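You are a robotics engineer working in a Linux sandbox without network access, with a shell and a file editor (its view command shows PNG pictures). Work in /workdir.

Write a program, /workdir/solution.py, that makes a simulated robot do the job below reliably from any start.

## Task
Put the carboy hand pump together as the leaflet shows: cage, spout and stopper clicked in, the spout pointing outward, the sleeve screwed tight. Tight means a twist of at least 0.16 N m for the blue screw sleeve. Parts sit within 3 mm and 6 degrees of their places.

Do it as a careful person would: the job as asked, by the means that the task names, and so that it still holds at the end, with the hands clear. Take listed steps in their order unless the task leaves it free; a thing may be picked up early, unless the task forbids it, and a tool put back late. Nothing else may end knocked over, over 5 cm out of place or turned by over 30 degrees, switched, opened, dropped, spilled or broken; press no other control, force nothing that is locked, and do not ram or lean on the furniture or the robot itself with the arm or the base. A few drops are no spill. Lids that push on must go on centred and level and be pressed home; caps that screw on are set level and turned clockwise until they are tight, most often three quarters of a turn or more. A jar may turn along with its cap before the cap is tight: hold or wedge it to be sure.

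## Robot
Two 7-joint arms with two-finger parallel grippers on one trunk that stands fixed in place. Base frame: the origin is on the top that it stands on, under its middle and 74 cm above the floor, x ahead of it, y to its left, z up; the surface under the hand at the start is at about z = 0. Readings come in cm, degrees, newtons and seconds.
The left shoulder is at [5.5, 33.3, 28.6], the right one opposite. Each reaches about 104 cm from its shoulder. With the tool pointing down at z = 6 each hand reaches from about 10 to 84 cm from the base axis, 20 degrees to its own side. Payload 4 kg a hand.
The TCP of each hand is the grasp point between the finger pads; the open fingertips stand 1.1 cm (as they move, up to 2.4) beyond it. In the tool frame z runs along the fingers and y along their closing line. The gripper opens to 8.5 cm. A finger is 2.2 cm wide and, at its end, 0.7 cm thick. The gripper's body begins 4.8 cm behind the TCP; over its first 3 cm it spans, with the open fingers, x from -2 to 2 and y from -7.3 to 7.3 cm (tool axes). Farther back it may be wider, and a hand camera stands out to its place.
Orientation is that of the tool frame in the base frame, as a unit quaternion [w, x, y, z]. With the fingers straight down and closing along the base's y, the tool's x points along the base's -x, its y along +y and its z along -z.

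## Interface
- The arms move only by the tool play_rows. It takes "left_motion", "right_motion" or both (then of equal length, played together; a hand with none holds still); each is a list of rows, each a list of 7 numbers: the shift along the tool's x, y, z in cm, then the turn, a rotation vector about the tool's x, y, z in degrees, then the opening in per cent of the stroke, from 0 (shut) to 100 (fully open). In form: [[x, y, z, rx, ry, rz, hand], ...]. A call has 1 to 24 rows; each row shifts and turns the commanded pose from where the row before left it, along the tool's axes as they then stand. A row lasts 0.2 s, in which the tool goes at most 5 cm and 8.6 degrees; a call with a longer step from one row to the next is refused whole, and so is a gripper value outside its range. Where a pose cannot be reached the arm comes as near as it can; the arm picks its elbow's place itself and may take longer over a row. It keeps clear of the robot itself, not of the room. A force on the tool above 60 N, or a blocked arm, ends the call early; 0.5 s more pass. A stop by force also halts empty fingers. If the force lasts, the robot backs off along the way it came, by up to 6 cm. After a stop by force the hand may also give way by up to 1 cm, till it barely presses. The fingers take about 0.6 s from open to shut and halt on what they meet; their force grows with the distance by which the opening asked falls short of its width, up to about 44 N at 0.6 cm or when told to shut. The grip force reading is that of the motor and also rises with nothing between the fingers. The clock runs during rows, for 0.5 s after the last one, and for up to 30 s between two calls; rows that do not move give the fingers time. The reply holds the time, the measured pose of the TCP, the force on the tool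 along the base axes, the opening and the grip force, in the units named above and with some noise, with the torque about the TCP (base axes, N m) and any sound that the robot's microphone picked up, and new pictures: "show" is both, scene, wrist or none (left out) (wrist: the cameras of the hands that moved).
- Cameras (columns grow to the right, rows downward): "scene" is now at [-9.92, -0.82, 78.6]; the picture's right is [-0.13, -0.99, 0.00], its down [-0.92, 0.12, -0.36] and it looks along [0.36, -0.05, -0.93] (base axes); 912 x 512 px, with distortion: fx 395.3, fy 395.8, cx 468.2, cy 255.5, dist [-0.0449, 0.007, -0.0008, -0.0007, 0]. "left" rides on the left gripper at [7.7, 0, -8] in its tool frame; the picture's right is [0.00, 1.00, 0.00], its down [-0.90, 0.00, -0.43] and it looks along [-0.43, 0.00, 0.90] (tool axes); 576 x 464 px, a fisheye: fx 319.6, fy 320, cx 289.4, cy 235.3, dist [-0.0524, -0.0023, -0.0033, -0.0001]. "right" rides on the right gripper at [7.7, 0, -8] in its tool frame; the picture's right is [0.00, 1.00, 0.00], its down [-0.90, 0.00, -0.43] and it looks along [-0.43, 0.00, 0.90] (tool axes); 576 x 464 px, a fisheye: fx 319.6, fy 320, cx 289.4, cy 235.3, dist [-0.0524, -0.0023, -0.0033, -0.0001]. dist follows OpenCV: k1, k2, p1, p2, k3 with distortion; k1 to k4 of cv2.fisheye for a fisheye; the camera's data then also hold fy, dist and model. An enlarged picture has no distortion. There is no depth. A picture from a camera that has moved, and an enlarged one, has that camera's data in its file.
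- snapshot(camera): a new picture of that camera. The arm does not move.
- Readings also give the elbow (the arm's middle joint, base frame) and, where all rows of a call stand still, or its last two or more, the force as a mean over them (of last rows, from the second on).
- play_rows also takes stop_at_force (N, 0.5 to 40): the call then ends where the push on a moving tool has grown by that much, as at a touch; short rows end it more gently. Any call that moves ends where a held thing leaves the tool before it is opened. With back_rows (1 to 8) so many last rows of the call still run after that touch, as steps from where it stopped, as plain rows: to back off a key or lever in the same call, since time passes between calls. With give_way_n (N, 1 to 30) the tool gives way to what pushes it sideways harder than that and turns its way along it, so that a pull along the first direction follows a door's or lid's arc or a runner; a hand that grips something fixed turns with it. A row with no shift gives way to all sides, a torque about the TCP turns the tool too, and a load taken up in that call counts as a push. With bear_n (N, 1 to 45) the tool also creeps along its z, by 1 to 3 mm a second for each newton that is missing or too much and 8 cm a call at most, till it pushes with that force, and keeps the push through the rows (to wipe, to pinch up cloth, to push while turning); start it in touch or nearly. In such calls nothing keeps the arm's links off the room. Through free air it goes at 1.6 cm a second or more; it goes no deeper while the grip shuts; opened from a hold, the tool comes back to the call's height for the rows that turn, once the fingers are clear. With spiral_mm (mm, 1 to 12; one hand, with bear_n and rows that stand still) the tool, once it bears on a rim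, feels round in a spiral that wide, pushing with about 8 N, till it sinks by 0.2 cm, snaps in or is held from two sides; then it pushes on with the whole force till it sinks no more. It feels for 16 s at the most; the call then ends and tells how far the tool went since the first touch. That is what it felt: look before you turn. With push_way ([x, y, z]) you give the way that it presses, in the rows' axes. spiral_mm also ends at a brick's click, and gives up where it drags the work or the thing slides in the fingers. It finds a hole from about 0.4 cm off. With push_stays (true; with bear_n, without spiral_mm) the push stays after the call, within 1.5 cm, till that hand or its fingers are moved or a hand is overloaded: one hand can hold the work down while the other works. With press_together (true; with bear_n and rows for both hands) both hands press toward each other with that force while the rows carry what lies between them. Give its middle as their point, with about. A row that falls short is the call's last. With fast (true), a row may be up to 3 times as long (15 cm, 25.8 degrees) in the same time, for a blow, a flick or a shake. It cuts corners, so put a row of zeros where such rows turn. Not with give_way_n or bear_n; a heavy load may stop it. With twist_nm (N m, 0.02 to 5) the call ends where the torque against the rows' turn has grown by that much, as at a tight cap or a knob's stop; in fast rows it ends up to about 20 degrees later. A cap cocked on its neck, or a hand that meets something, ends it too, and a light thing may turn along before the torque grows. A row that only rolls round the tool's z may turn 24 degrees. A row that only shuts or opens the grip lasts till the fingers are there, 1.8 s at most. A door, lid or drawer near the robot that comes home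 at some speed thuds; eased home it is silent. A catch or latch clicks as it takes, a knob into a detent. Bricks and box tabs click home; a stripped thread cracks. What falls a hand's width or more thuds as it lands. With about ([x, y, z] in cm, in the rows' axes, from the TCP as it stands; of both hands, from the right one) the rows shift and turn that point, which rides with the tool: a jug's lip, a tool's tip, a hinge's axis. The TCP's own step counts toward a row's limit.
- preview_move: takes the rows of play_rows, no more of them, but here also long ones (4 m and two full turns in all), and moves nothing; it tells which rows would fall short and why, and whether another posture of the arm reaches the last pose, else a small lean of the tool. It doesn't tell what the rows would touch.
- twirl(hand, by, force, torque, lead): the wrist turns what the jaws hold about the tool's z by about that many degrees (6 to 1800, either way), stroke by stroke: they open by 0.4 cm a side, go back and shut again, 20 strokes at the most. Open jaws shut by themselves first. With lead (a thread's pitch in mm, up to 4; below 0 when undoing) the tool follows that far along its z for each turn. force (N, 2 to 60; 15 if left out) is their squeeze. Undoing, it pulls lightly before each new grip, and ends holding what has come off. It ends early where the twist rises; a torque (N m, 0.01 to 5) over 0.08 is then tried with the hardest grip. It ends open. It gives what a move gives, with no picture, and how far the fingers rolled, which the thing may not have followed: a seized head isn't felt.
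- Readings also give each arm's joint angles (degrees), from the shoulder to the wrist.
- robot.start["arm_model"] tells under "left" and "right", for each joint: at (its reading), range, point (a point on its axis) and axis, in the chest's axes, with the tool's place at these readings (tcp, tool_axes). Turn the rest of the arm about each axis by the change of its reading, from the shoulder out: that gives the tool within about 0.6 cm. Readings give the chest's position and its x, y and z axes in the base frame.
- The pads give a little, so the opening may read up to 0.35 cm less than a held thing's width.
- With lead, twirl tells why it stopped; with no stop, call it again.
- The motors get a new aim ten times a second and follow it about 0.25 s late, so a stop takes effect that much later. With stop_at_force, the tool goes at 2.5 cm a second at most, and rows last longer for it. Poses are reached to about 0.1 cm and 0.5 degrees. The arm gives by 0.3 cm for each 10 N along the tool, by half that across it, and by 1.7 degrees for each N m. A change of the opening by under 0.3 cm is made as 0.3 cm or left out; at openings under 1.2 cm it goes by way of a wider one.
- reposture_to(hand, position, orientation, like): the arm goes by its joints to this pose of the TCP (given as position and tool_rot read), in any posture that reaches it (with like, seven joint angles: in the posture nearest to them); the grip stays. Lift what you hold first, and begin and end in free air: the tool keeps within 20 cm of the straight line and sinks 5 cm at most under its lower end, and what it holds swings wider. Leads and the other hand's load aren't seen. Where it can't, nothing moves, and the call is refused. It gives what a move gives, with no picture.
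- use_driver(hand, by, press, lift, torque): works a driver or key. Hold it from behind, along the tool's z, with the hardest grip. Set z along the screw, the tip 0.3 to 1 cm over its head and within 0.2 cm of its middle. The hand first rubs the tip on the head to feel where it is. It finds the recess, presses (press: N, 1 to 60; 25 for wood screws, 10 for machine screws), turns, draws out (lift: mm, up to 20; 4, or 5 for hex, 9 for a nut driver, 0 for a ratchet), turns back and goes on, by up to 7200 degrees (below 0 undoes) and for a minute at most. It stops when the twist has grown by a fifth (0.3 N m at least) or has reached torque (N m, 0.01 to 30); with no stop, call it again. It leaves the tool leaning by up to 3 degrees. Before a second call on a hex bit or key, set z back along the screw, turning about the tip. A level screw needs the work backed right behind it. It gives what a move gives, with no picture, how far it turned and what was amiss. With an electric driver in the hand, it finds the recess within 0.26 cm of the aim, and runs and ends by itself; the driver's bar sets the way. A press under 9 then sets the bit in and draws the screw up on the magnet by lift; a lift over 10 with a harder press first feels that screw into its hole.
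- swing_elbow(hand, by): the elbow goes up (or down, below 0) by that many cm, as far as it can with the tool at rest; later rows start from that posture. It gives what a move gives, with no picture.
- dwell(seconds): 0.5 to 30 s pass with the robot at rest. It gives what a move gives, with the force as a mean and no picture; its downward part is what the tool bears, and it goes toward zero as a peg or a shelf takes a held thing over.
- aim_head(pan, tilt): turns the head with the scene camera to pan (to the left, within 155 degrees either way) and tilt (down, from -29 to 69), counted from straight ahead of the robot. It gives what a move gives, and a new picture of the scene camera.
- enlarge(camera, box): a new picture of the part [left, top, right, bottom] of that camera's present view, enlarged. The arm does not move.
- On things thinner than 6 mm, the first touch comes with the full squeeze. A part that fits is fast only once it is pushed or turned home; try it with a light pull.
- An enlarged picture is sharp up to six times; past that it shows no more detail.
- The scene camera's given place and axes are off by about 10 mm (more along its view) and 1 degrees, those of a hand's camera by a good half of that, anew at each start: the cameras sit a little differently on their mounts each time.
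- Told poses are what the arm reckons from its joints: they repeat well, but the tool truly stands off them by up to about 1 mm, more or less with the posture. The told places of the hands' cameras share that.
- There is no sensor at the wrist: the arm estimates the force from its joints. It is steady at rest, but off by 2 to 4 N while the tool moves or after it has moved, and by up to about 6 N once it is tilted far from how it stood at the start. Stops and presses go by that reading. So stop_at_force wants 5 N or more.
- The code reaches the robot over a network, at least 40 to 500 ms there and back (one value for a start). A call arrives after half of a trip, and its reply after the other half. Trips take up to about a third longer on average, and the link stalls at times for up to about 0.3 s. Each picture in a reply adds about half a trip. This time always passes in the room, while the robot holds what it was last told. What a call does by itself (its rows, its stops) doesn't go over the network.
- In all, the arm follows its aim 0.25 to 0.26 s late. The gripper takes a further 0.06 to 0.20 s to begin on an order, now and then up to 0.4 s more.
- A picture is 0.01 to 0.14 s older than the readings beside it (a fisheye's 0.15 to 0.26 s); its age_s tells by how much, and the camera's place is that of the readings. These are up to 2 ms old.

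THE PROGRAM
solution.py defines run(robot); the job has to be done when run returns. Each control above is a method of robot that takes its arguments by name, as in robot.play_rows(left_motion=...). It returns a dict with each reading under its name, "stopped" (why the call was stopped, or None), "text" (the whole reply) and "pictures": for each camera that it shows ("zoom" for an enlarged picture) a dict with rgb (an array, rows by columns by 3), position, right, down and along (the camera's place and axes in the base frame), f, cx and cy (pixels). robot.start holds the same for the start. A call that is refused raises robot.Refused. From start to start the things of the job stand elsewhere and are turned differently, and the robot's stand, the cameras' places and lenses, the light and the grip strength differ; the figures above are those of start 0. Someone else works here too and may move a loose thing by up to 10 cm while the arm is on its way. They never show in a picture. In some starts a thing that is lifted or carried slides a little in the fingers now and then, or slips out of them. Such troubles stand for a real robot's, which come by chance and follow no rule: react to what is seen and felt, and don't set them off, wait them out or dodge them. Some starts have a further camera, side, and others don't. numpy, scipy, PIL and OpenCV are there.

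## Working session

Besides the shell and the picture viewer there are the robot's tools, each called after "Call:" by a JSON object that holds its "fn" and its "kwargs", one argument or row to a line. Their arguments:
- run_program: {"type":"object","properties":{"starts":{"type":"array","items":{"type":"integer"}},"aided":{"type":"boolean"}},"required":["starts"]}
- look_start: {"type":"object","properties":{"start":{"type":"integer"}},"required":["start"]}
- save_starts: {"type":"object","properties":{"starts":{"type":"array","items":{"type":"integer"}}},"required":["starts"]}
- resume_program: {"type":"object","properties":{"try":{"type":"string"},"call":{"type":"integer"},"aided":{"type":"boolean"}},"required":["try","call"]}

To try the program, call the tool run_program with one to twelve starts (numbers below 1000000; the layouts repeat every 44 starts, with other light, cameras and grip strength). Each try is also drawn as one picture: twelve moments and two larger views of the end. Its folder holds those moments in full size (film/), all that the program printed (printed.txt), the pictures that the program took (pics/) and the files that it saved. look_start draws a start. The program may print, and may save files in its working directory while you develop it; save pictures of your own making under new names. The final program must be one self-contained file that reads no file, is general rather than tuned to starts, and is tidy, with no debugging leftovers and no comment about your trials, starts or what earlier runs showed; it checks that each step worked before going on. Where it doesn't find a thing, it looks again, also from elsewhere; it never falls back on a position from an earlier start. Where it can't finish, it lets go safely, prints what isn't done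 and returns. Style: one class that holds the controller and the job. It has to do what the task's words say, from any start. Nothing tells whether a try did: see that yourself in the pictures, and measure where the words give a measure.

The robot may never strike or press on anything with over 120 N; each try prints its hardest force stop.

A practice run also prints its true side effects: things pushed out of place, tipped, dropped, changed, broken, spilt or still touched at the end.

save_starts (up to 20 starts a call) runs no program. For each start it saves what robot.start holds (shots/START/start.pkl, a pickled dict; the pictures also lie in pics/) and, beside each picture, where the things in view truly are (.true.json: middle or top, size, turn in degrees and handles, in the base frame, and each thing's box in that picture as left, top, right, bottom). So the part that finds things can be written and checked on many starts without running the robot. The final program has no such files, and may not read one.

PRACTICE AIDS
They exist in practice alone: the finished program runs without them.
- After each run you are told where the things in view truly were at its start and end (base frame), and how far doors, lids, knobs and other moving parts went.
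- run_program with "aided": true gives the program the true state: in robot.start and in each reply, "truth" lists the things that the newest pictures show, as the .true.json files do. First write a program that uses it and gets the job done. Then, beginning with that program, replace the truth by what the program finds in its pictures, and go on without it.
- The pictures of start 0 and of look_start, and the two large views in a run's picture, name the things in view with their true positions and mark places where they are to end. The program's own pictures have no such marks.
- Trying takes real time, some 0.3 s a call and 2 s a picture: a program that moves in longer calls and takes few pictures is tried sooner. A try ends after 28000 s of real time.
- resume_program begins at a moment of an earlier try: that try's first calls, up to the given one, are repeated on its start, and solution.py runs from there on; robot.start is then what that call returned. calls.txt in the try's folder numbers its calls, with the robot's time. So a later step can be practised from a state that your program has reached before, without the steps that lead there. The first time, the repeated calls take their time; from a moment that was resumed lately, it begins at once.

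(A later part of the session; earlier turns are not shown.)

```bash
cd /workdir; ls; ls runs | tail -30; grep -E "FAKE|SIDE" runs/034_*/log.txt | cut -c1-220
```

```text
dev
e1.py
lay.py
lay2.py
lg
m.png
m2.png
mk.py
mk.sh
mont.py
pics
runs
shots
solution.py
src
src_023
src_027
src_030
src_032
start0
sub.py
031_start25
031_start6
031_start7
031_start8
032_start28
032_start29
032_start30
032_start31
032_start32
032_start33
032_start34
032_start35
032_start36
032_start37
032_start38
032_start39
033_start28
033_start30
033_start33
033_start34
033_start35
033_start38
033_start39
033_start7
034_start28
034_start30
034_start34
034_start35
034_start39
034_start7
runs/034_start28/log.txt:[549] FAKE -11.9 0.55
runs/034_start28/log.txt:[559] SIDE#179 True [-1.42 -0.06 -0.47  0.39 12.02  0.95] q 0.92 err [-0.79  0.13  1.42  0.31] prior err [ 0.56 -0.28  1.89 -0.62]
runs/034_start28/log.txt:[571] SIDE#181 False [-0.04 -0.   -0.05  0.11 -0.13  0.71] q 0.95 err [-0.08 -0.06  0.03  1.4 ] prior err [-0.05 -0.07  0.08  0.69]
runs/034_start30/log.txt:[378] FAKE 1.8 0.13
runs/034_start30/log.txt:[386] SIDE none
runs/034_start34/log.txt:[387] FAKE -4.1 0.0
runs/034_start34/log.txt:[398] SIDE#102 True [-0.6  -0.11  0.15  0.44  4.15  1.26] q 0.90 err [-0.04  0.52  0.63  1.12] prior err [-0.03 -0.09  0.48 -0.14]
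runs/034_start34/log.txt:[411] SIDE#104 False [ 0.09 -0.05 -0.05  0.02  0.28  0.29] q 0.92 err [-0.15  0.13  0.08  1.45] prior err [-0.08  0.21  0.13  1.15]
runs/034_start35/log.txt:[363] FAKE 12.6 0.91
runs/034_start35/log.txt:[374] SIDE#99 True [  0.98   0.1   -0.68  -0.12 -11.93  -2.36] q 0.90 err [-0.57 -0.64  0.21 -1.29] prior err [0.04 0.13 0.89 1.06]
runs/034_start35/log.txt:[386] SIDE#101 False [ 0.04 -0.13 -0.11  0.66 -0.13  2.67] q 0.90 err [-0.01  0.14 -0.03  1.1 ] prior err [ 0.1   0.08  0.08 -1.57]
runs/034_start39/log.txt:[478] FAKE -1.6 0.34
runs/034_start39/log.txt:[487] SIDE#154 True [-0.3  -0.   -0.13 -0.06  2.84 -0.12] q 0.87 err [ 0.14  0.2   0.34 -0.46] prior err [-0.02 -0.06  0.47 -0.34]
runs/034_start39/log.txt:[499] SIDE#156 False [ 0.01 -0.02 -0.06 -0.09 -0.09  0.05] q 0.82 err [ 0.02  0.03  0.09 -0.46] prior err [ 0.04  0.03  0.15 -0.51]
runs/034_start7/log.txt:[361] FAKE -3.3 0.0
runs/034_start7/log.txt:[370] SIDE#105 True [ 0.26 -0.05  0.21 -0.38 -2.89  0.89] q 0.91 err [ 0.11 -0.02  0.17  0.89] prior err [-0.15  0.03 -0.04  0.  ]
runs/034_start7/log.txt:[380] SIDE#107 False [-0.06  0.05 -0.05  0.14 -0.07 -0.44] q 0.90 err [-0.08 -0.04  0.15  1.22] prior err [-0.02 -0.09  0.2   1.67]
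```

```bash
cd /workdir; cat src/f_job.py
```

```text
    # Planning

    def picks(self, name, fitting=True):
        """The ways to take a part up, the best first. After setbacks, tighter ones count and the order is shaken."""
        found, pose, luck = [], self.poses[name], np.random.default_rng(self.setbacks)
        pose = raised(pose, max(0, self.floor(pose) - self.surface(name)[:, 2].min()))
        for hand in OTHER:
            obstacles = np.r_[self.obstacles([name]), self.parked(OTHER[hand])]
            for grip in grips(name, fitting):
                poses = twins(name, pose) @ grip.pose
                hover = max(4, self.surface(name)[:, 2].max() - poses[:, 2, 3].max() + 4.9)
                for spare in (1.3, .6):
                    stance = self.stance(hand, poses, [grip.width + spare, grip.width + .2], obstacles, hover,
                                         sideways(name, grip.pose), least=.1 - .3 * ramp(self.setbacks, 1, 5))
                    if stance:
                        cost = grip.drawback + stance.cost + 2 * (1.3 - spare) + luck.random() * self.setbacks / 2
                        found.append(Record(cost=cost, hand=hand, grip=grip, stance=stance, like=stance.joints,
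                                            opening=grip.width + spare))
                        break
        return sorted(found, key=lambda pick: pick.cost)

    def steadied(self, name):
        """Whether the work at this part's seat needs the other hand."""
        return name in ('spout', 'stopper') or name == 'sleeve' and name in self.fitted

    def workplace(self, hand, name, body, least=.12):
        """The other hand's stance, if it is needed, and what is then in this hand's way; None if there is no room."""
        obstacles = self.obstacles([name], body=body)
        if not self.steadied(name):
            return None, np.r_[obstacles, self.parked(OTHER[hand])]
        poses, width = steadying(name)
        column = limb(*carry(body, [(PARTS[name].seat[0, 3], 0, z) for z in (20, 40)]), 6.5)
        hold = self.stance(OTHER[hand], [body @ pose for pose in poses], [width + 1.6],
                           np.r_[obstacles, self.parked(hand), column], 6, along=True, least=least)
        if hold is None:
            return None
        coming = arm_spheres(self.arms[OTHER[hand]], *forward(self.arms[OTHER[hand]], hold.above)) + [0, 0, 0, 2]
        return hold, np.r_[obstacles, coming, self.arm_at(OTHER[hand], hold.joints, 3, hold.pose) + [0, 0, 0, .4]]

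    def placing(self, hand, name, grip, body, obstacles, like, least=.12):
        """The stance in which the hand has this grip on the part in its seat; None if there is none."""
        seats = twins(name, body @ self.fitted.get(name, PARTS[name].seat))
        return self.stance(hand, seats @ grip.pose, [grip.width + .9, grip.width + .1], obstacles,
                           min(PARTS[name].entry + 3, 6 if name in self.fitted else np.inf),
                           roll=grip.roll, least=least, like=like)

    def pump_goals(self, turns):
        """Poses in which the pump may stand, turned by one of these angles, and the trouble of bringing it there."""
        body = self.poses['body']
        yield 0, body
        around, pump = self.obstacles(['body']), spheres(self.surface('body', np.eye(4))[::7], .3)
        around = around[(norm(around[:, :2] - body[:2, 3], axis=1) < 27) & (around[:, 2] < 20)]
        steps = [np.r_[x, y, 0, 0, 0, turn] for x, y, turn in product([-8, -4, 0, 4], [-8, -4, 0, 4, 8], turns)]
        for trouble, step in sorted(((1 + abs(step[5]) / 180 + norm(step[:2]) / 3, step) for step in steps),
                                    key=lambda entry: entry[0])[1:]:
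            if self.on_table(nudge(body, step)[:3, 3]) and all(
                    sphere_gap(np.c_[carry(nudge(body, step * share), pump[:, :3]), pump[:, 3]], around) > .5
                    for share in (1, .75, .5, .25)):
                yield trouble, nudge(body, step)

    def plan(self, name, options, reluctance=1):
        """The best of these hands and grips for work at the part's seat, and where the pump has to stand for it."""
        best, pump = None, spheres(self.surface('body', np.eye(4)), .03)
        seats = twins(name, self.fitted.get(name, PARTS[name].seat))
        options = [option for option in options
                   if any(gripper_gap(pose, option.grip.width + .9, pump, -1) > .1 for pose in seats @ option.grip.pose)]
        for trouble, body in self.pump_goals(range(-165, 166, 15) if self.steadied(name) else ()) if options else ():
            if best and trouble * reluctance + options[0].cost + .7 >= best.cost:
                break
            for hand in OTHER:
                own = [option for option in options if option.hand == hand]
                place = own and self.workplace(hand, name, body)
                for option in own if place else ():
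                    cost = trouble * reluctance + option.cost + (place[0].cost if place[0] else 0)
                    if best and cost >= best.cost:
                        break
                    stance = self.placing(hand, name, option.grip, body, place[1], option.like)
                    if stance and (best is None or cost + stance.cost < best.cost):
                        best = Record(cost=cost + stance.cost, option=option, hand=hand, stance=stance, hold=place[0],
                                      body=body if trouble else None)
        return best

    def arrange(self, name, options):
        """Plans work at the part's seat and brings the pump to where that needs it; None if there is no way."""
        for reluctance in (1, 4, 10, 30):
            plan = self.plan(name, options(), reluctance)
            if plan is None or plan.body is None:
                return plan
            self.move_pump(plan.body)
        raise Setback('the pump does not come to stand right')

    def arrange_empty(self, name, some_grips):
        """The plan for work on a part that is in its seat, with one of these grips."""
        options = [Record(cost=grip.drawback, hand=hand, grip=grip, like=None)
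                   for grip in sorted(some_grips, key=lambda grip: grip.drawback) for hand in OTHER]
        plan = self.arrange(name, lambda: options)
        if plan is None:
            raise Setback(f'no hand can get at the {name}')
        return plan

    def free_spots(self, name, landing, near):
        """This landing of the part at free places, the near ones first."""
        if name == 'spout' and lean_of(landing) < 1:
            return [] if self.stand is None else self.stand @ TURNS[::2]
        obstacles, size = self.obstacles([name]), np.ptp(SKINS[name], axis=0).max() / 2
        obstacles, spots = obstacles[obstacles[:, 2] < 12], []
        for place in sorted(grid(np.arange(18, 76, 2.), np.arange(-50, 51, 2.)), key=lambda spot: norm(spot - near)):
            gap = (norm(obstacles[:, :2] - place[:2], axis=1) - obstacles[:, 3]).min()
            if (gap > size + 4 and all(norm(place - spot) > 7 for spot in spots)
                    and all(self.on_table(place + offset) for offset in grid([-5, 5], [-5, 5]))):
                spots.append(place)
        return [shift(*place[:2], self.floor(shift(*place))) @ turn @ landing
                for place in spots[:8] for turn in TURNS[:1 if abs(landing[2, 2]) > .99 else None:2]]

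    def relocations(self, name, below=np.inf):
        """The ways to take a loose part up and set it down at a free place, leaning less than this."""
        pose, picks = self.poses[name], self.picks(name, False)
        clutter = {hand: np.r_[self.obstacles([name]), self.parked(OTHER[hand])] for hand in OTHER}
        for landing in landings(name, pose):
            ways = {}
            for pick in picks if lean_of(landing) < below else ():
                kind = pick.hand, pick.grip.width, *np.round(pick.grip.pose[2, :3], 2)
                if kind not in ways and can_land(name, landing, pick.grip):
                    ways[kind] = pick
            for goal in self.free_spots(name, landing, pose[:3, 3]) if ways else ():
                for way in ways.values():
                    widths = way.grip.width + 1, way.grip.width + .1
                    stance = self.stance(way.hand, twins(name, goal) @ way.grip.pose, widths, clutter[way.hand], 5)
                    if stance and stance.cost < 2 + self.setbacks:
                        yield way, goal
                        break

    def within_reach(self, name, pose):
        """Whether one grip would seat the part, or else turn it further upright, if it rested in this pose."""
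        now, self.poses[name] = self.poses[name], pose
        handy = lean_of(now) > 30 and any(self.relocations(name, lean_of(now) - 30)) or self.plan(name, self.picks(name))
        self.poses[name] = now
        return bool(handy)

    # Handling parts

    def pick(self, name, way):
        hand, grip, stance = way.hand, way.grip, way.stance
        self.park(OTHER[hand])
        self.set_jaws(hand, way.opening)
        self.travel(hand, stance.above, stance.hover)
        self.look_at(hand, name)
        twin = twins(name, self.poses[name])[stance.index]
        target, hover = twin @ grip.pose, stance.hover[2, 3] - stance.pose[2, 3]
        change = difference(stance.pose, target)
        if norm(change[:3]) > .6 or norm(change[3:]) > 8:
            raise Setback(f'the {name} has moved')
        self.ease(hand, target @ inverse(stance.pose) @ stance.hover)
        self.ease(hand, target)
        self.set_jaws(hand, 0)
        del self.poses[name]
        if abs(self.width(hand) - grip.width) > .35:
            raise Setback(f'the fingers missed the {name}')
        pose = inverse(self.tcp(hand)) @ twin
        pose[1, 3] = inverse(grip.pose)[1, 3]
        edge_on = name == 'spout' and not sideways(name, grip.pose)
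        self.held[hand] = Record(name=name, pose=pose, width=grip.width, edge_on=edge_on)
        self.glide(hand, raised(self.tcp(hand), hover), 1)
        self.check_hold(hand)

    def see_load(self, hand):
        """Sees how the held part sits in the fingers, unless it is the spout edge on; tells whether it is there."""
        load, tcp = self.held[hand], self.tcp(hand)
        pose = tcp @ load.pose
        fit = not load.edge_on and self.fit_held(self.zoom(hand, self.surface(load.name, pose), .9), load.name, pose)
        if fit:
            load.pose = inverse(tcp) @ fit.pose
        return (fit or load.name == 'spout') and abs(self.width(hand) - load.width) < .45

    def see_from_side(self, hand):
        """Has the other hand look at the spout, if that is held edge on; tells whether it has sagged in the fingers."""
        load, tcp, other = self.held[hand], self.tcp(hand), OTHER[hand]
        pose, pads = tcp @ load.pose, tcp @ shift(z=1.2)
        middle = shift(*carry(pose, MIDDLES[load.name]))
        views = [middle @ tool(yaw_of(pose) + side * heading, pitch) @ shift(12 - pitch / 5, 0, -10)
                 for side, heading, pitch in product((1, -1), range(50, 131, 20), (15, 30))]
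        stance = load.edge_on and self.stance(other, views, [STROKE], np.r_[self.obstacles(), self.arm_now(hand)], 1,
                                              least=1.2)
        if not stance or self.route(other, stance.joints) is None:
            return False
        self.set_jaws(other, STROKE)
        self.travel(other, stance.joints, stance.pose)
        view = self.zoom(other, self.surface(load.name, pose), 2.5)
        others = self.screens(load.name, view.eye[:3, 3], middle[:3, 3])
        guesses = [raised(pads @ spin(y=turn) @ inverse(pads) @ pose, -slide)
                   for turn, slide in product(range(-21, 22, 7), (0, .6, 1.2, 1.8))]
        fit = max((fit_edges(view, SHAPES[load.name], guess, [1, .1, 1, .5, 10, 2], tcp, others) for guess in guesses),
                  key=lambda each: each.score)
        sagged = fit.quality > .55 and norm(difference(pose, fit.pose)[:3]) > .3
        if sagged:
            load.pose = inverse(tcp) @ fit.pose
        return sagged

    def check_hold(self, hand):
        if not self.see_load(hand):
            raise Setback(f'the {self.held[hand].name} has slipped')

    def fit_held(self, view, name, pose):
        """The fit of a part between the fingers: as it was gripped or, if that matches less well, slid."""
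        def best_of(steps, axes, slack):
            return max((fit_edges(view, SHAPES[name], shift(*axes[:3, :3] @ step) @ pose, [*slack, .3, .5, .3], axes,
                                  reach=.12) for step in steps), key=lambda each: each.score)

        fit = best_of(grid([0, -.15, .15], 0), view.tcp, [.15, .1, .05])
        strayed = norm(difference(pose, fit.pose)[:3]) > .18
        if strayed or fit.quality < .88:
            plumb = view.tcp @ spin(y=np.degrees(np.arctan2(-view.tcp[2, 0], -view.tcp[2, 2])))
            slid = best_of(grid(0, 0, np.arange(-1.2 if fit.quality < .6 else .3, 2.2, .3)), plumb, [.06, .1, .2])
            if (slid.score - fit.score) / (abs(fit.score) + 2) > (-.1 if strayed else .18):
                fit = slid
        return fit if fit.quality > .45 else None

    def let_go(self, hand, height=0, back=0):
        """Opens the fingers a little, draws the hand back along them and then up."""
        self.set_jaws(hand, self.width(hand) + 1)
        load, self.held[hand] = self.held[hand], None
        if load and sideways(load.name, inverse(load.pose)):
            back, height = 4, height - 2
        if back:
            self.glide(hand, self.tcp(hand) @ shift(z=-back), 1.5)
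        if height:
            self.glide(hand, raised(self.tcp(hand), height), 1.5)

    def put_down(self, hand, goal):
        """Sets the held part down in this resting pose, if the hand can; tells whether it did."""
        name, width = self.held[hand].name, self.width(hand)
        stance = self.stance(hand, twins(name, goal) @ inverse(self.held[hand].pose), [width + 1, width + .1],
                             np.r_[self.obstacles(), self.parked(OTHER[hand])], 5, least=-.05, like=self.joints(hand))
        if stance is None or self.route(hand, stance.above) is None:
            return False
        self.travel(hand, stance.above, stance.hover)
        self.see_load(hand)
        target = twins(name, goal)[stance.index] @ inverse(self.held[hand].pose)
        self.ease(hand, raised(target, 5))
        self.feel_down(hand, target, .05)
        if name == 'spout' and lean_of(goal) < 10 and self.tcp(hand)[2, 3] - target[2, 3] > 1:
            self.bear_down(hand, 9, np.zeros((2, 6)), spiral_mm=5)
        self.let_go(hand, 6)
        self.poses[name] = goal
        self.look_at(hand, name, unsure=True)
        return True

    def relay(self, name):
        """Turns a loose part further upright or moves it to a handier place; tells whether there was a way."""
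        pose, lean, choice = self.poses[name], lean_of(self.poses[name]), None
        for way, goal in self.relocations(name, np.inf if lean < 30 else lean + 5):
< truncated lines 252-353 >
...r(hand, pose, self.joints(hand))
            room = 0 if joints is None else gap(joints).min()
            if room > .8:
                hidden = self.hidden(name, pose, self.width(hand), mouth, self.held[hand])
                options.append(Record(pose=pose, cost=hidden - room / 20 + abs(x) / 20 + .3 * (y == 0)))
        if options:
            self.ease(hand, min(options, key=lambda option: option.cost).pose)
        change = self.look_at(hand, 'body')
        if norm(change[:3]) > 1.2 or abs(change[5]) > 12:
            raise Setback('the body has moved')

    def insert(self, hand, stance):
        """Lines the held part up with its seat by sight and lowers it in, feeling for the hole if it catches."""
        load = self.held[hand]
        spec = PARTS[load.name]
        for attempt in range(3):
            self.peek(hand, load.name)
            seat = twins(load.name, self.poses['body'] @ spec.seat)[stance.index]
            self.ease(hand, raised(seat @ inverse(load.pose), spec.entry + 2.5))
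            self.check_hold(hand)
            target = seat @ inverse(load.pose)
            self.ease(hand, raised(target, spec.entry + .9))
            touched = self.feel_down(hand, target, .6)
            if (attempt or self.holder) and self.tcp(hand)[2, 3] - target[2, 3] > spec.slack:
                self.bear_down(hand, 9, np.zeros((2, 6)), spiral_mm=2 + attempt)
            if touched and self.tcp(hand)[2, 3] - target[2, 3] < spec.slack and self.width(hand) > load.width - .45:
                return
            self.glide(hand, raised(target, spec.entry + 3), .5)
        raise Setback(f'the {load.name} does not go in')

    def inspect(self, hand, name):
        """The fit of a part on the pump, with how far it is off in the body's axes and whether it counts as seated."""
        self.peek(hand, name)
        body = self.poses['body']
        seat = body @ self.fitted[name]
        view = self.zoom(hand, carry(seat, SKINS[name]), 1.2)
        others = self.screens(name, view.eye[:3, 3], carry(seat, MIDDLES[name]))
        slack = [.05, .05, .5, 2, 2, 10 if name == 'spout' else .1]
        fit = max((fit_edges(view, SHAPES[name], raised(seat, height), slack, others=others)
                   for height in (0, .35, .7)), key=lambda each: each.quality)
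        fit.share = colour_share(view, name, fit.pose, others)
        fit.shown = fit.quality > .55 and fit.share > .28
        fit.error = difference(self.fitted[name], inverse(body) @ fit.pose)
        askew = fit.error[2] > PARTS[name].slack + .15 or fit.error[2] > .1 and norm(fit.error[3:5]) > 6
        fit.seated = fit.shown and not (askew and fit.quality > .7)
        return fit

    def confirm(self, name, hand=None):
        """Makes sure that a part shows in its seat, to this hand or else from close by; if not, it counts as loose."""
        self.fitted.setdefault(name, PARTS[name].seat)
        if hand and self.inspect(hand, name).seated or name in self.clicked:
            return
        hand = self.face(name)
        fit = hand and self.inspect(hand, name)
        if not (fit and fit.seated):
            del self.fitted[name]
            if fit and fit.shown:
                self.poses[name] = fit.pose
            raise Setback(f'the {name} is not in its seat')

    # Turning the sleeve and the pump

    def close_on_pump(self, hand):
        self.set_jaws(hand, 0)
        if abs(self.width(hand) - PARTS['sleeve'].width) > .35:
            raise Setback('the fingers missed the pump')

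    def take_pump(self, hand, stance):
        """Grips the pump in this stance, by its sleeve or its neck; gives the hand."""
        self.park(OTHER[hand])
        self.set_jaws(hand, 7.6)
        target = self.approach_pump(hand, stance)
        self.ease(hand, target @ shift(z=-5))
        self.ease(hand, target)
        self.close_on_pump(hand)
        return hand

    def take_sleeve(self, angle):
        """Grips the sleeve so as to roll it clockwise by this angle or a part of it; gives the hand and that roll."""
        pump = spheres(self.surface('body'), .03)
        poses = twins('sleeve', self.pose_of('sleeve')) @ SLEEVE_GRIP.pose
        poses = [pose for pose in poses if gripper_gap(pose, 7.6, pump, 0) > .5]
        for roll in angle * np.array([1, .6, .3]):
            choice = self.handiest(poses, 7.6, ['body'], 6, roll=roll, least=.5)
            if choice:
                return self.take_pump(*choice), roll
        raise Setback('no hand can turn the sleeve')

    @staticmethod
    def rolls(angle, step=20):
        """Rows that roll the tool by this angle: clockwise from above, when it points down."""
        count = int(abs(angle) / step) + 1
        return np.tile([0, 0, 0, 0, 0, angle / count], (count, 1))

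    def run_down(self, angle):
        """Notes that the sleeve went on by this angle."""
        self.fitted['sleeve'] = shift(z=max(SLEEVE_HOME, self.fitted['sleeve'][2, 3] - angle / 360 * THREAD_PITCH))

    def run_sleeve(self):
        """One long stroke of the sleeve with one hand; tells whether the body has begun to turn along."""
        hand, roll = self.take_sleeve(270)
        self.bear_down(hand, 7, self.rolls(roll))
        self.let_go(hand, 6)
        followed = wrap(-self.look_at(hand, 'body', unsure=True)[5] - roll / 2) + roll / 2
        self.run_down(roll - followed)
        return followed > 20 and self.fitted['sleeve'][2, 3] < SLEEVE_HOME + .5

    def move_pump(self, goal):
        """Lifts the pump a little by its sleeve and sets it down in this pose."""
        for _ in range(6):
            step = difference(self.poses['body'], goal)
            if norm(step[:3]) < .8 and abs(step[5]) < 5:
                return
            hand, roll = self.take_sleeve(-np.clip(step[5], -170, 170))
            grip = inverse(self.tcp(hand)) @ self.poses['body']
            target = nudge(self.tcp(hand), np.r_[step[:2], 0, 0, 0, -roll])
            self.rise(hand, .6)
            self.glide(hand, raised(target, .6), 1, stop_at_force=15)
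            self.feel_down(hand, raised(self.tcp(hand), -.6), 0)
            self.poses['body'] = standing(self.tcp(hand) @ grip)
            self.let_go(hand, 6)
            self.look_at(hand, 'body', unsure=True)
        raise Setback('the pump does not come along')

    def make_room(self, name):
        """Moves the pump away from a loose part, by its sleeve or else its neck; tells whether there was a way."""
        body, others, gap = self.poses['body'], self.obstacles(['body']), self.apart(name, 'body')
        poses = [body @ shift(z=5.8) @ tool(heading, pitch) @ shift(z=.8 - fingertip(6))
                 for heading in range(0, 360, 15) for pitch in (0, 25, 50, 60)]
        goals = [goal for _, goal in self.pump_goals([0]) if self.apart(name, 'body', goal) > gap + 2]
        for goal in sorted(goals, key=lambda goal: -min(gap + 6, self.apart(name, 'body', goal))):
            if 'sleeve' in self.fitted:
                self.move_pump(goal)
                return True
            way = goal @ inverse(body)
            free = [pose for pose in poses
                    if all(gripper_gap(way @ pose @ shift(z=back), 7.6, others, 0) > .3 for back in (0, -7))]
            choice = self.handiest(free, 7.6, hover=7, along=True)
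            if choice:
                hand = self.take_pump(*choice)
                self.glide(hand, raised(way @ self.tcp(hand), .1), .6, stop_at_force=15)
                self.poses['body'] = way @ self.poses['body']
                self.let_go(hand, back=7)
                self.look_at(hand, 'body', unsure=True)
                return True
        return False

    def wind_up(self, hand):
        """One stroke against the steadying hand, which gauges the twist; tells whether the sleeve came tight."""
        other, loads, turned = OTHER[hand], [], 0
        across = self.poses['body'][:3, 1]
        self.close_on_pump(hand)
        self.rise(hand, -.12)
        idle = self.force(other) @ across
        while turned < TIGHTENING_STROKE:
            step = 8 if loads and loads[-1] < 1.5 else 3
            self.play(hand, self.rolls(step))
            turned += step
            loads.append(self.force(other) @ across - idle)
            if loads[-1] > TIGHT_PUSH:
                break
        self.set_jaws(hand, 7.6)
        self.run_down(turned)
        if loads[-1] <= TIGHT_PUSH:
            self.play(hand, self.rolls(-turned))
            self.rise(hand, .12)
        return loads[-1] > TIGHT_PUSH

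    def screw_sleeve(self):
        """Runs the sleeve down till the body turns along, then tightens it against the other hand."""
        any(self.run_sleeve() for _ in range(8))
        plan = self.arrange_empty('sleeve', [SLEEVE_GRIP])
        hand, target = plan.hand, self.take_stand('sleeve', plan, 7.6)
        self.ease(hand, raised(target, 5))
        self.ease(hand, target)
        tight = any(self.wind_up(hand) for _ in range(40))
        self.rise(hand, 6)
        self.release_pump()
        self.fitted['sleeve'] = shift(z=SLEEVE_HOME)
        if not tight or self.inspect(hand, 'sleeve').error[2] > .3:
            raise Setback('the sleeve does not screw home')

    # The job

    def fetch(self, name):
        """Takes the part up in a grip that it can be seated with; gives the hand."""
        hand = (self.setbacks or name == 'stopper' or lean_of(self.poses[name]) > 10) and self.face(name)
        if hand:
            self.look_at(hand, name, unsure=True)
        if self.apart(name, 'body') < .5 and self.poses[name][2, 3] < 4:
            self.make_room(name)
        for _ in range(6):
            plan = self.arrange(name, lambda: self.picks(name))
            if plan:
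                self.pick(name, plan.option)
                return plan.hand
            gaps = {each: self.apart(name, each) for each in self.poses if each == name or each != 'spout'}
            if not any(self.make_room(name) if each == 'body' else self.relay(each)
                       for each in sorted(gaps, key=gaps.get) if gaps[each] < (11 if each == 'body' else 5)):
                break
        raise Setback(f'the {name} cannot be taken up')

    def fit(self, name):
        """Takes a part to its seat and leaves it there; gives the hand."""
        spec, hand = PARTS[name], self.fetch(name)
        stance, hold = self.carry_to_pump(hand)
        if hold:
            self.steady(OTHER[hand], name, hold)
        snaps = self.snaps
        self.insert(hand, stance)
        if hold and self.snaps == snaps and lean_of(self.tcp(hand)) > 145:
            self.press(hand, 36)
        self.let_go(hand, max(4, np.ptp(SKINS[name][:, 2]) - spec.heights[0] + 2))
        self.fitted[name] = spec.seat
        if self.snaps > snaps:
            self.clicked.add(name)
        self.release_pump()
        return hand

    def find_missing(self, needed):
        """If the place of a needed part is not known, looks for all parts whose places are not known."""
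        known = {*self.poses, *self.fitted, *(load.name for load in self.held.values() if load)}
        if not known.issuperset(needed):
            self.survey([name for name in PARTS if name not in known])

    def step(self, name):
        """Does what is still to do for one part."""
        if self.setbacks in (2, 5):
            self.survey([each for each in PARTS if each not in self.fitted])
        self.find_missing(['body', name])
        if 'body' not in self.poses:
            raise Setback('the body is not to be seen')
        self.confirm(name, self.fit(name) if name in self.poses else None)
        if name == 'sleeve':
            self.screw_sleeve()
        if PARTS[name].clicks and name not in self.clicked:
            self.press_with_tips(name)

    def free_hands(self):
        """Lifts the hands clear of everything, sets down whatever they hold and opens them."""
        for hand in OTHER:
            if self.width(hand) < .5:
                self.held[hand] = None
            if self.held[hand]:
                lowest = carry(self.tcp(hand) @ self.held[hand].pose, SKINS[self.held[hand].name])[:, 2].min()
                self.rise(hand, max(0, 15 - lowest))
            elif self.tcp(hand)[2, 3] < 17 and hand != self.holder:
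                self.rise(hand, .03 * max(0, self.force(hand)[2] - 5))
                self.set_jaws(hand, max(self.opening[hand], self.width(hand) + 1))
                self.glide(hand, self.tcp(hand) @ shift(z=-3), 1, stop_at_force=15)
                self.rise(hand, max(0, 17 - self.tcp(hand)[2, 3]))
        self.release_pump()
        for hand in OTHER:
            if self.held[hand]:
                self.set_aside(hand)
            self.set_jaws(hand, max(self.opening[hand], 4))

    def set_aside(self, hand):
        """Sets the held part down at a free place, or failing that straight below."""
        load, place = self.held[hand], self.tcp(hand)[:3, 3] * [1, 1, 0]
        self.find_missing(['body'])
        self.see_from_side(hand)
        self.park(OTHER[hand])
        if not any(self.put_down(hand, goal) for landing in landings(load.name, self.tcp(hand) @ load.pose)
                   if can_land(load.name, landing, grip_at(inverse(load.pose), load.width))
                   for goal in self.free_spots(load.name, landing, place)):
            self.glide(hand, raised(self.tcp(hand), 3 - self.tcp(hand)[2, 3]), .4, stop_at_force=6)
            self.let_go(hand, 14)

    def persist(self, what, action, tries):
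        """Does the action, starting afresh with free hands after each setback; tells whether it got done."""
        for self.setbacks in range(tries):
            try:
                if self.setbacks:
                    self.free_hands()
                action()
                return True
            except TROUBLES as trouble:
                print(f'{what}: {trouble}')
        return False

    def draw_back(self):
        self.free_hands()
        for hand in sorted(OTHER, key=lambda each: -self.tcp(each)[2, 3]):
            self.park(hand)

    def get_ready(self):
        """Lifts the hands over the leaflet, finds the body and calibrates both cameras on it."""
        for hand in OTHER:
            if self.top is None:
                self.rise(hand, max(0, 35 - self.tcp(hand)[2, 3]))
        self.survey(['body'])
        if 'body' not in self.poses or self.leaflet is None:
            raise Setback('the body or the leaflet is not to be seen')
        for hand in OTHER:
            if hand not in self.calibrated:
                self.calibrate(hand)
        self.find_missing(PARTS)

    def work(self):
        todo = list(ORDER)
        if self.persist('looking round', self.get_ready, 4):
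            while todo and self.persist(todo[0], lambda: self.step(todo[0]), 8):
                todo.pop(0)
        self.persist('drawing back', self.draw_back, 3)
        print(f'Not done: {", ".join(todo)}.' if todo else 'The pump is put together.')


def run(robot):
    PumpFitter(robot).work()
```

```bash
cd /workdir; sed -n 248,356p src/f_job.py
```

```text
    def relay(self, name):
        """Turns a loose part further upright or moves it to a handier place; tells whether there was a way."""
        pose, lean, choice = self.poses[name], lean_of(self.poses[name]), None
        for way, goal in self.relocations(name, np.inf if lean < 30 else lean + 5):
            if any((abs(difference(twin, pose)) < [2, 2, 2, 20, 20, 20]).all() for twin in twins(name, goal)):
                continue
            choice = choice or (way, goal)
            if lean_of(goal) < lean - 30 or self.within_reach(name, goal):
                choice = way, goal
                break
        if choice:
            way, goal = choice
            self.pick(name, way)
            if not self.put_down(way.hand, goal):
                raise Setback(f'the {name} cannot be set down as planned')
        return choice is not None

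    def approach_pump(self, hand, stance):
        """Takes a hand to where it can go into this stance, and makes sure that the pump still stands there."""
        self.travel(hand, stance.above, stance.hover)
        before = self.poses['body']
        change = self.look_at(hand, 'body')
        if norm(change[:3]) > 1 or abs(change[5]) > 10:
            raise Setback('the body has moved')
        return self.poses['body'] @ inverse(before) @ stance.pose

    def steady(self, hand, name, stance):
        """Pinches the pump so that it stays put while the other hand works."""
        poses, width = steadying(name)
        self.set_jaws(hand, width + 1.6)
        self.approach_pump(hand, stance)
        target = self.poses['body'] @ poses[stance.index]
        self.ease(hand, target @ shift(z=-5))
        self.ease(hand, target)
        self.set_jaws(hand, 0)
        self.holder = hand
        if abs(self.width(hand) - width) > .35:
            raise Setback('the steadying hand missed its hold')

    def release_pump(self):
        """Takes the steadying hand, if there is one, off the pump."""
        hand, self.holder = self.holder, None
        if hand:
            self.let_go(hand, back=6)

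    def take_stand(self, name, plan, opening):
        """Brings both hands to where the plan for a seated part has them; gives the working hand's target."""
        before = self.poses['body']
        if plan.hold:
            self.park(plan.hand)
            self.steady(OTHER[plan.hand], name, plan.hold)
        else:
            self.park(OTHER[plan.hand])
        self.set_jaws(plan.hand, opening)
        self.approach_pump(plan.hand, plan.stance)
        return self.poses['body'] @ inverse(before) @ plan.stance.pose

    def press(self, hand, limit):
        """Pushes down harder and harder till something snaps in."""
        snaps = self.snaps
        for force in (*range(12, limit - 2, 6), limit):
            self.bear_down(hand, force)
            if self.snaps > snaps:
                break
        self.rise(hand, .03 * force)

    def press_with_tips(self, name):
        """Presses a part home with shut fingertips till it snaps in."""
        plan = self.arrange_empty(name, presses(name))
        hand, target = plan.hand, self.take_stand(name, plan, 5)
        self.set_jaws(hand, 0)
        self.ease(hand, raised(target, 2.5))
        snaps = self.snaps
        if self.feel_down(hand, target, 1.2):
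            self.press(hand, 45)
        if self.snaps > snaps:
            self.clicked.add(name)
        self.rise(hand, 5)
        self.set_jaws(hand, 5)
        self.release_pump()
        if name not in self.clicked:
            raise Setback(f'the {name} does not click in')

    def carry_to_pump(self, hand):
        """Brings the held part above its seat; gives the stance, and that of the other hand if it is needed."""
        load = self.held[hand]
        for _ in range(3):
            place = self.workplace(hand, load.name, self.poses['body'], 0)
            stance = place and self.placing(hand, load.name, grip_at(inverse(load.pose), load.width),
                                            self.poses['body'], place[1], self.joints(hand), 0)
            if stance is None:
                break
            self.travel(hand, stance.above, stance.hover)
            change = self.look_at(hand, 'body')
            if norm(change[:3]) < .8 and abs(change[5]) < 8 and not self.see_from_side(hand):
                return stance, place[0]
            self.park(OTHER[hand])
        raise Setback(f'the {load.name} cannot be brought to its seat')

    def peek(self, hand, name):
        """Looks at the pump from a little to the side, from where this part or else its empty seat shows well."""
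        gap, options, seat = self.gauge(hand), [], self.poses['body'] @ PARTS[name].seat
        mouth = None if name in self.fitted else carry(seat, circle(.8, PARTS[name].entry + .1, 12)[0])
        for x, y, _ in grid([0, 2.5, -2.5], [3.5, -3.5, 0]):
            pose = self.tcp(hand) @ shift(x, y)
            joints = self.posture_near(hand, pose, self.joints(hand))
            room = 0 if joints is None else gap(joints).min()
            if room > .8:
                hidden = self.hidden(name, pose, self.width(hand), mouth, self.held[hand])
```

```bash
cd /workdir; W=190 ./lg 034_start28 355 400; echo ......; W=190 ./lg 034_start28 470 500
```

```text
[367] see#99 r spout 1 [76.48 -3.13 0.53] yaw 89 lean 0 q 0.85 share 0.64 sc 17.1 err [0.03 -0.08 0.03 0.07]
[378] glide right off [0.07 -0.03 0.03] F [2.2 4.7 -0.5] w 1.18
[379] glide right off [-0. 0.02 0.13] F [0.2 4.3 0.4] w 1.18
[383] unseen#102 spout
[385] see#104 r spout 72 [76.02 -3.13 0.5] yaw 150 lean 0 q 0.60 share 0.31 sc 6.2 err [-0.08 -0.2 0.6 0.77]
[386] PRINT spout: the spout is not where it was
[386] SETBACK
[392] STEP spout
[399] leaflet (([43. , 15.5]), 84) trays [(([25.5, -4.]), 80)] [([44.0, 24.8], -2.0), ([25.8, -3.8], -10.0), ([71.6, -1.0], -1.0)]
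......
[475] leaflet (([44. , 15.5]), 90) trays [(([25.5, -4.]), 80), (([71.5, -1.]), 90)] [([44.0, 24.8], -2.0), ([25.8, -3.8], -10.0), ([71.6, -1.0], -1.0)]
[482] leaflet (([44. , 15.5]), 87) trays [(([25.5, -4.]), 80), (([71.5, -1.]), 90)] [([44.0, 24.8], -2.0), ([25.8, -3.8], -10.0), ([71.6, -1.0], -1.0)]
[493] see#147 r body 1 [51.89 -4.98 0.02] yaw -19 lean 0 q 0.66 share 0.69 sc 60.0 err [-0.02 -0.12 0.02 -0.46]
[493] see#147 r body 24 [51.89 -4.98 0.02] yaw -19 lean 0 q 0.65 share 0.63 sc 59.1 err [-0.01 -0.12 0.02 -0.45]
[494] SEAT#148 spout [0.01 -0.02 0.83 1.22 1.05 3.99] q 0.17 share 0.53 ('true', ([19.16, 10.37, 4.4]), 6, 'yaw', 168.0, 'bodytilt', 0)
[494] PRINT spout: the spout is not in its seat
[494] SETBACK
[496] STEP spout
```

```bash
cd /workdir; W=210 ./lg 034_start28 290 370 | tail -50; echo ....; W=210 ./lg 034_start28 400 470 ; W=210 ./lg 034_start28 496 560
```

```text
[291] glide left off [-0.08 0.15 -0.3] F [0.9 1.1 1.7] w 6.99
[292] see#90 l body 1 [51.93 -4.93 -0.04] yaw 149 lean 0 q 0.79 share 0.66 sc 64.2 err [-0.03 -0.01 -0.04 0.18]
[292] see#90 l body 24 [51.9 -4.91 -0.03] yaw 149 lean 0 q 0.78 share 0.77 sc 62.9 err [-0.06 0. -0.03 0.16]
[292] RUN False 6.099261569752998 [51.9, -4.9, 8.7]
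[300] see#91 l body 1 [51.94 -4.92 -0.02] yaw 149 lean 0 q 0.83 share 0.88 sc 67.9 err [-0.01 -0. -0.02 0.33]
[304] bear left 7 {} moved [0.03 -0.03 0.01] F [-0.8 -1.8 5.4] other [0. 1.6 -2.1]
[306] glide left off [-0.02 0.05 -0.37] F [1.2 1.8 2.2] w 6.96
[307] see#92 l body 1 [51.88 -5. 0.] yaw 150 lean 0 q 0.65 share 0.59 sc 44.5 err [-0.07 0.01 0. -99.45]
[307] see#92 l body 24 [51.87 -4.99 0.01] yaw -111 lean 0 q 0.80 share 0.60 sc 68.4 err [-0.08 0.02 0.01 0.39]
[307] RUN True 6.090884207211511 [51.9, -5.0, 8.7]
[307] PLAN sleeve 2 ('right', 'cost 2.7 pitch 0', ([-0. , 0. , 4.67]), ([0., -0., 90.]), 6) 3.1s
[313] see#93 l body 1 [51.86 -5.06 0.01] yaw -111 lean 0 q 0.84 share 0.88 sc 67.8 err [-0.09 -0.04 0.01 0.17]
[319] glide left off [0.02 0.02 -0.09] F [-0.6 0.2 1.] w 5.99
[322] see#94 l body 1 [51.83 -5.01 -0.01] yaw -21 lean 0 q 0.81 share 0.88 sc 65.2 err [0.01 -0.05 -0.01 0.02]
[322] see#94 l body 24 [51.83 -5.01 -0.01] yaw -21 lean 0 q 0.81 share 0.76 sc 65.3 err [0.01 -0.05 -0.01 0.03]
[322] MOVED [-0.04 -0.02 -0.02 -0.03 -0.17 -0.37]
[322] PLAN sleeve 2 ('right', 'cost 1.2 pitch 0', ([-0. , 0. , 4.67]), None, 6) 0.3s
[328] see#95 l body 1 [51.88 -5.02 -0.03] yaw -21 lean 0 q 0.79 share 0.72 sc 47.9 err [0.07 -0.07 -0.03 0.26]
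[336] see#96 r body 1 [52.04 -4.68 -0.01] yaw -18 lean 0 q 0.83 share 0.76 sc 67.6 err [0.14 0. -0.01 -0.51]
[347] WIND True [(3, 1.2, 0.09, -0.02), (8, 1.4, 0.24, -0.04), (8, 2.3, 0.36, -0.09), (3, 2.0, 0.24, -0.06), (8, 4.8, 0.63, -0.4), (3, 5.8, 0.68, -0.31)]
[348] glide right off [-0.06 0.41 -0.08] F [-1. 1.6 -3.6] w 7.58
[352] see#97 r body 1 [51.94 -4.93 0.01] yaw -19 lean 0 q 0.80 share 0.84 sc 58.2 err [0.03 -0.07 0.01 -0.28]
[353] SEAT#98 sleeve [0.04 -0.06 0.15 -0.03 -0.23 -0.] q 0.78 share 0.83 ('true', ([0. , -0.04, 8.7]), 0, 'yaw', 153.0, 'bodytilt', 0)
[353] STEP spout
[353] PLAN spout 22 None 0.1s
[353] PLAN spout 50 ('left', 'cost 2.6 pitch 30', ([0.77, 0. , 6.73]), ([0., -0., 75.]), 7) 0.7s
[353] PICK spout right open 2.5 pitch 60 lean 60
[367] see#99 r spout 1 [76.48 -3.13 0.53] yaw 89 lean 0 q 0.85 share 0.64 sc 17.1 err [0.03 -0.08 0.03 0.07]
....
[416] leaflet (([43.5, 15.]), 87) trays [(([25.5, -4.]), 80), (([71.5, -1.]), 90)] [([44.0, 24.8], -2.0), ([25.8, -3.8], -10.0), ([71.6, -1.0], -1.0)]
[423] leaflet (([43.5, 15.5]), 87) trays [(([25.5, -4.]), 80), (([71.5, -1.]), 90)] [([44.0, 24.8], -2.0), ([25.8, -3.8], -10.0), ([71.6, -1.0], -1.0)]
[432] leaflet (([43.5, 15.5]), 87) trays [(([25.5, -4.]), 80), (([71.5, -1.]), 90)] [([44.0, 24.8], -2.0), ([25.8, -3.8], -10.0), ([71.6, -1.0], -1.0)]
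[442] leaflet (([44. , 15.5]), 87) trays [(([25.5, -4.]), 80), (([71.5, -1.]), 90)] [([44.0, 24.8], -2.0), ([25.8, -3.8], -10.0), ([71.6, -1.0], -1.0)]
[458] leaflet (([44. , 15.5]), 90) trays [(([25.5, -4.]), 80), (([71.5, -1.]), 90)] [([44.0, 24.8], -2.0), ([25.8, -3.8], -10.0), ([71.6, -1.0], -1.0)]
[467] leaflet (([44. , 15.5]), 90) trays [(([25.5, -4.]), 80), (([71.5, -1.]), 90)] [([44.0, 24.8], -2.0), ([25.8, -3.8], -10.0), ([71.6, -1.0], -1.0)]
[496] STEP spout
[505] leaflet (([44., 16.]), 84) trays [(([25.5, -4.]), 80), (([71., -1.]), 88)] [([44.0, 24.8], -2.0), ([25.8, -3.8], -10.0), ([71.6, -1.0], -1.0)]
[506] see#151 r body 24 [52.03 -4.91 -0.01] yaw -20 lean 0 q 0.83 share 0.54 sc 38.7 err [0.13 -0.04 -0.01 -0.6]
[524] see#169 l spout 72 [46.2 -36.78 0.72] yaw 115 lean 17 q 0.53 share 0.37 sc 3.8 err [-29.9 -33.86 0.82 -33.88]
[527] see#172 r stopper 26 [71.08 -2.72 1.17] yaw 35 lean 90 q 0.81 share 0.52 sc 4.8 err [0.17 0.03 -0.03] tilt 90/90
[532] leaflet (([44., 15.]), 87) trays [(([25.5, -4.]), 80), (([72., -1.]), 90)] [([44.0, 24.8], -2.0), ([25.8, -3.8], -10.0), ([71.6, -1.0], -1.0)]
[533] see#174 r spout 72 [76.48 -3.25 0.74] yaw 149 lean 6 q 0.88 share 0.48 sc 18.4 err [0.38 -0.33 0.84 -0.12]
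[534] see#175 r spout 72 [76.46 -3.24 0.75] yaw 149 lean 6 q 0.88 share 0.38 sc 18.7 err [0.36 -0.32 0.85 -0.09]
[541] see#176 r spout 1 [76.5 -3.23 0.68] yaw 149 lean 6 q 0.78 share 0.61 sc 15.1 err [0.4 -0.31 0.78 0.11]
[541] see#176 r spout 72 [76.53 -3.19 0.62] yaw 149 lean 6 q 0.80 share 0.51 sc 16.1 err [0.43 -0.27 0.72 -0.1]
[541] PLAN spout 80 ('right', 'cost 2.4 pitch 15', ([0.14, 0. , 6.85]), None, 7) 0.2s
[541] PICK spout right open 2.5 pitch 15 lean 21
[545] see#177 r spout 1 [76.46 -3.24 0.68] yaw 149 lean 6 q 0.91 share 0.58 sc 19.4 err [0.36 -0.31 0.78 -0.34]
[549] FAKE -11.9 0.55
[553] see#178 r body 1 [51.96 -4.91 0.08] yaw -25 lean 0 q 0.70 share 0.72 sc 34.2 err [0.05 -0.05 0.08 -5.55]
[553] see#178 r body 24 [51.96 -4.92 0.1] yaw -19 lean 0 q 0.78 share 0.66 sc 37.7 err [0.05 -0.05 0.1 -0.31]
[559] SIDE#179 True [-1.42 -0.06 -0.47 0.39 12.02 0.95] q 0.92 err [-0.79 0.13 1.42 0.31] prior err [0.56 -0.28 1.89 -0.62]
```

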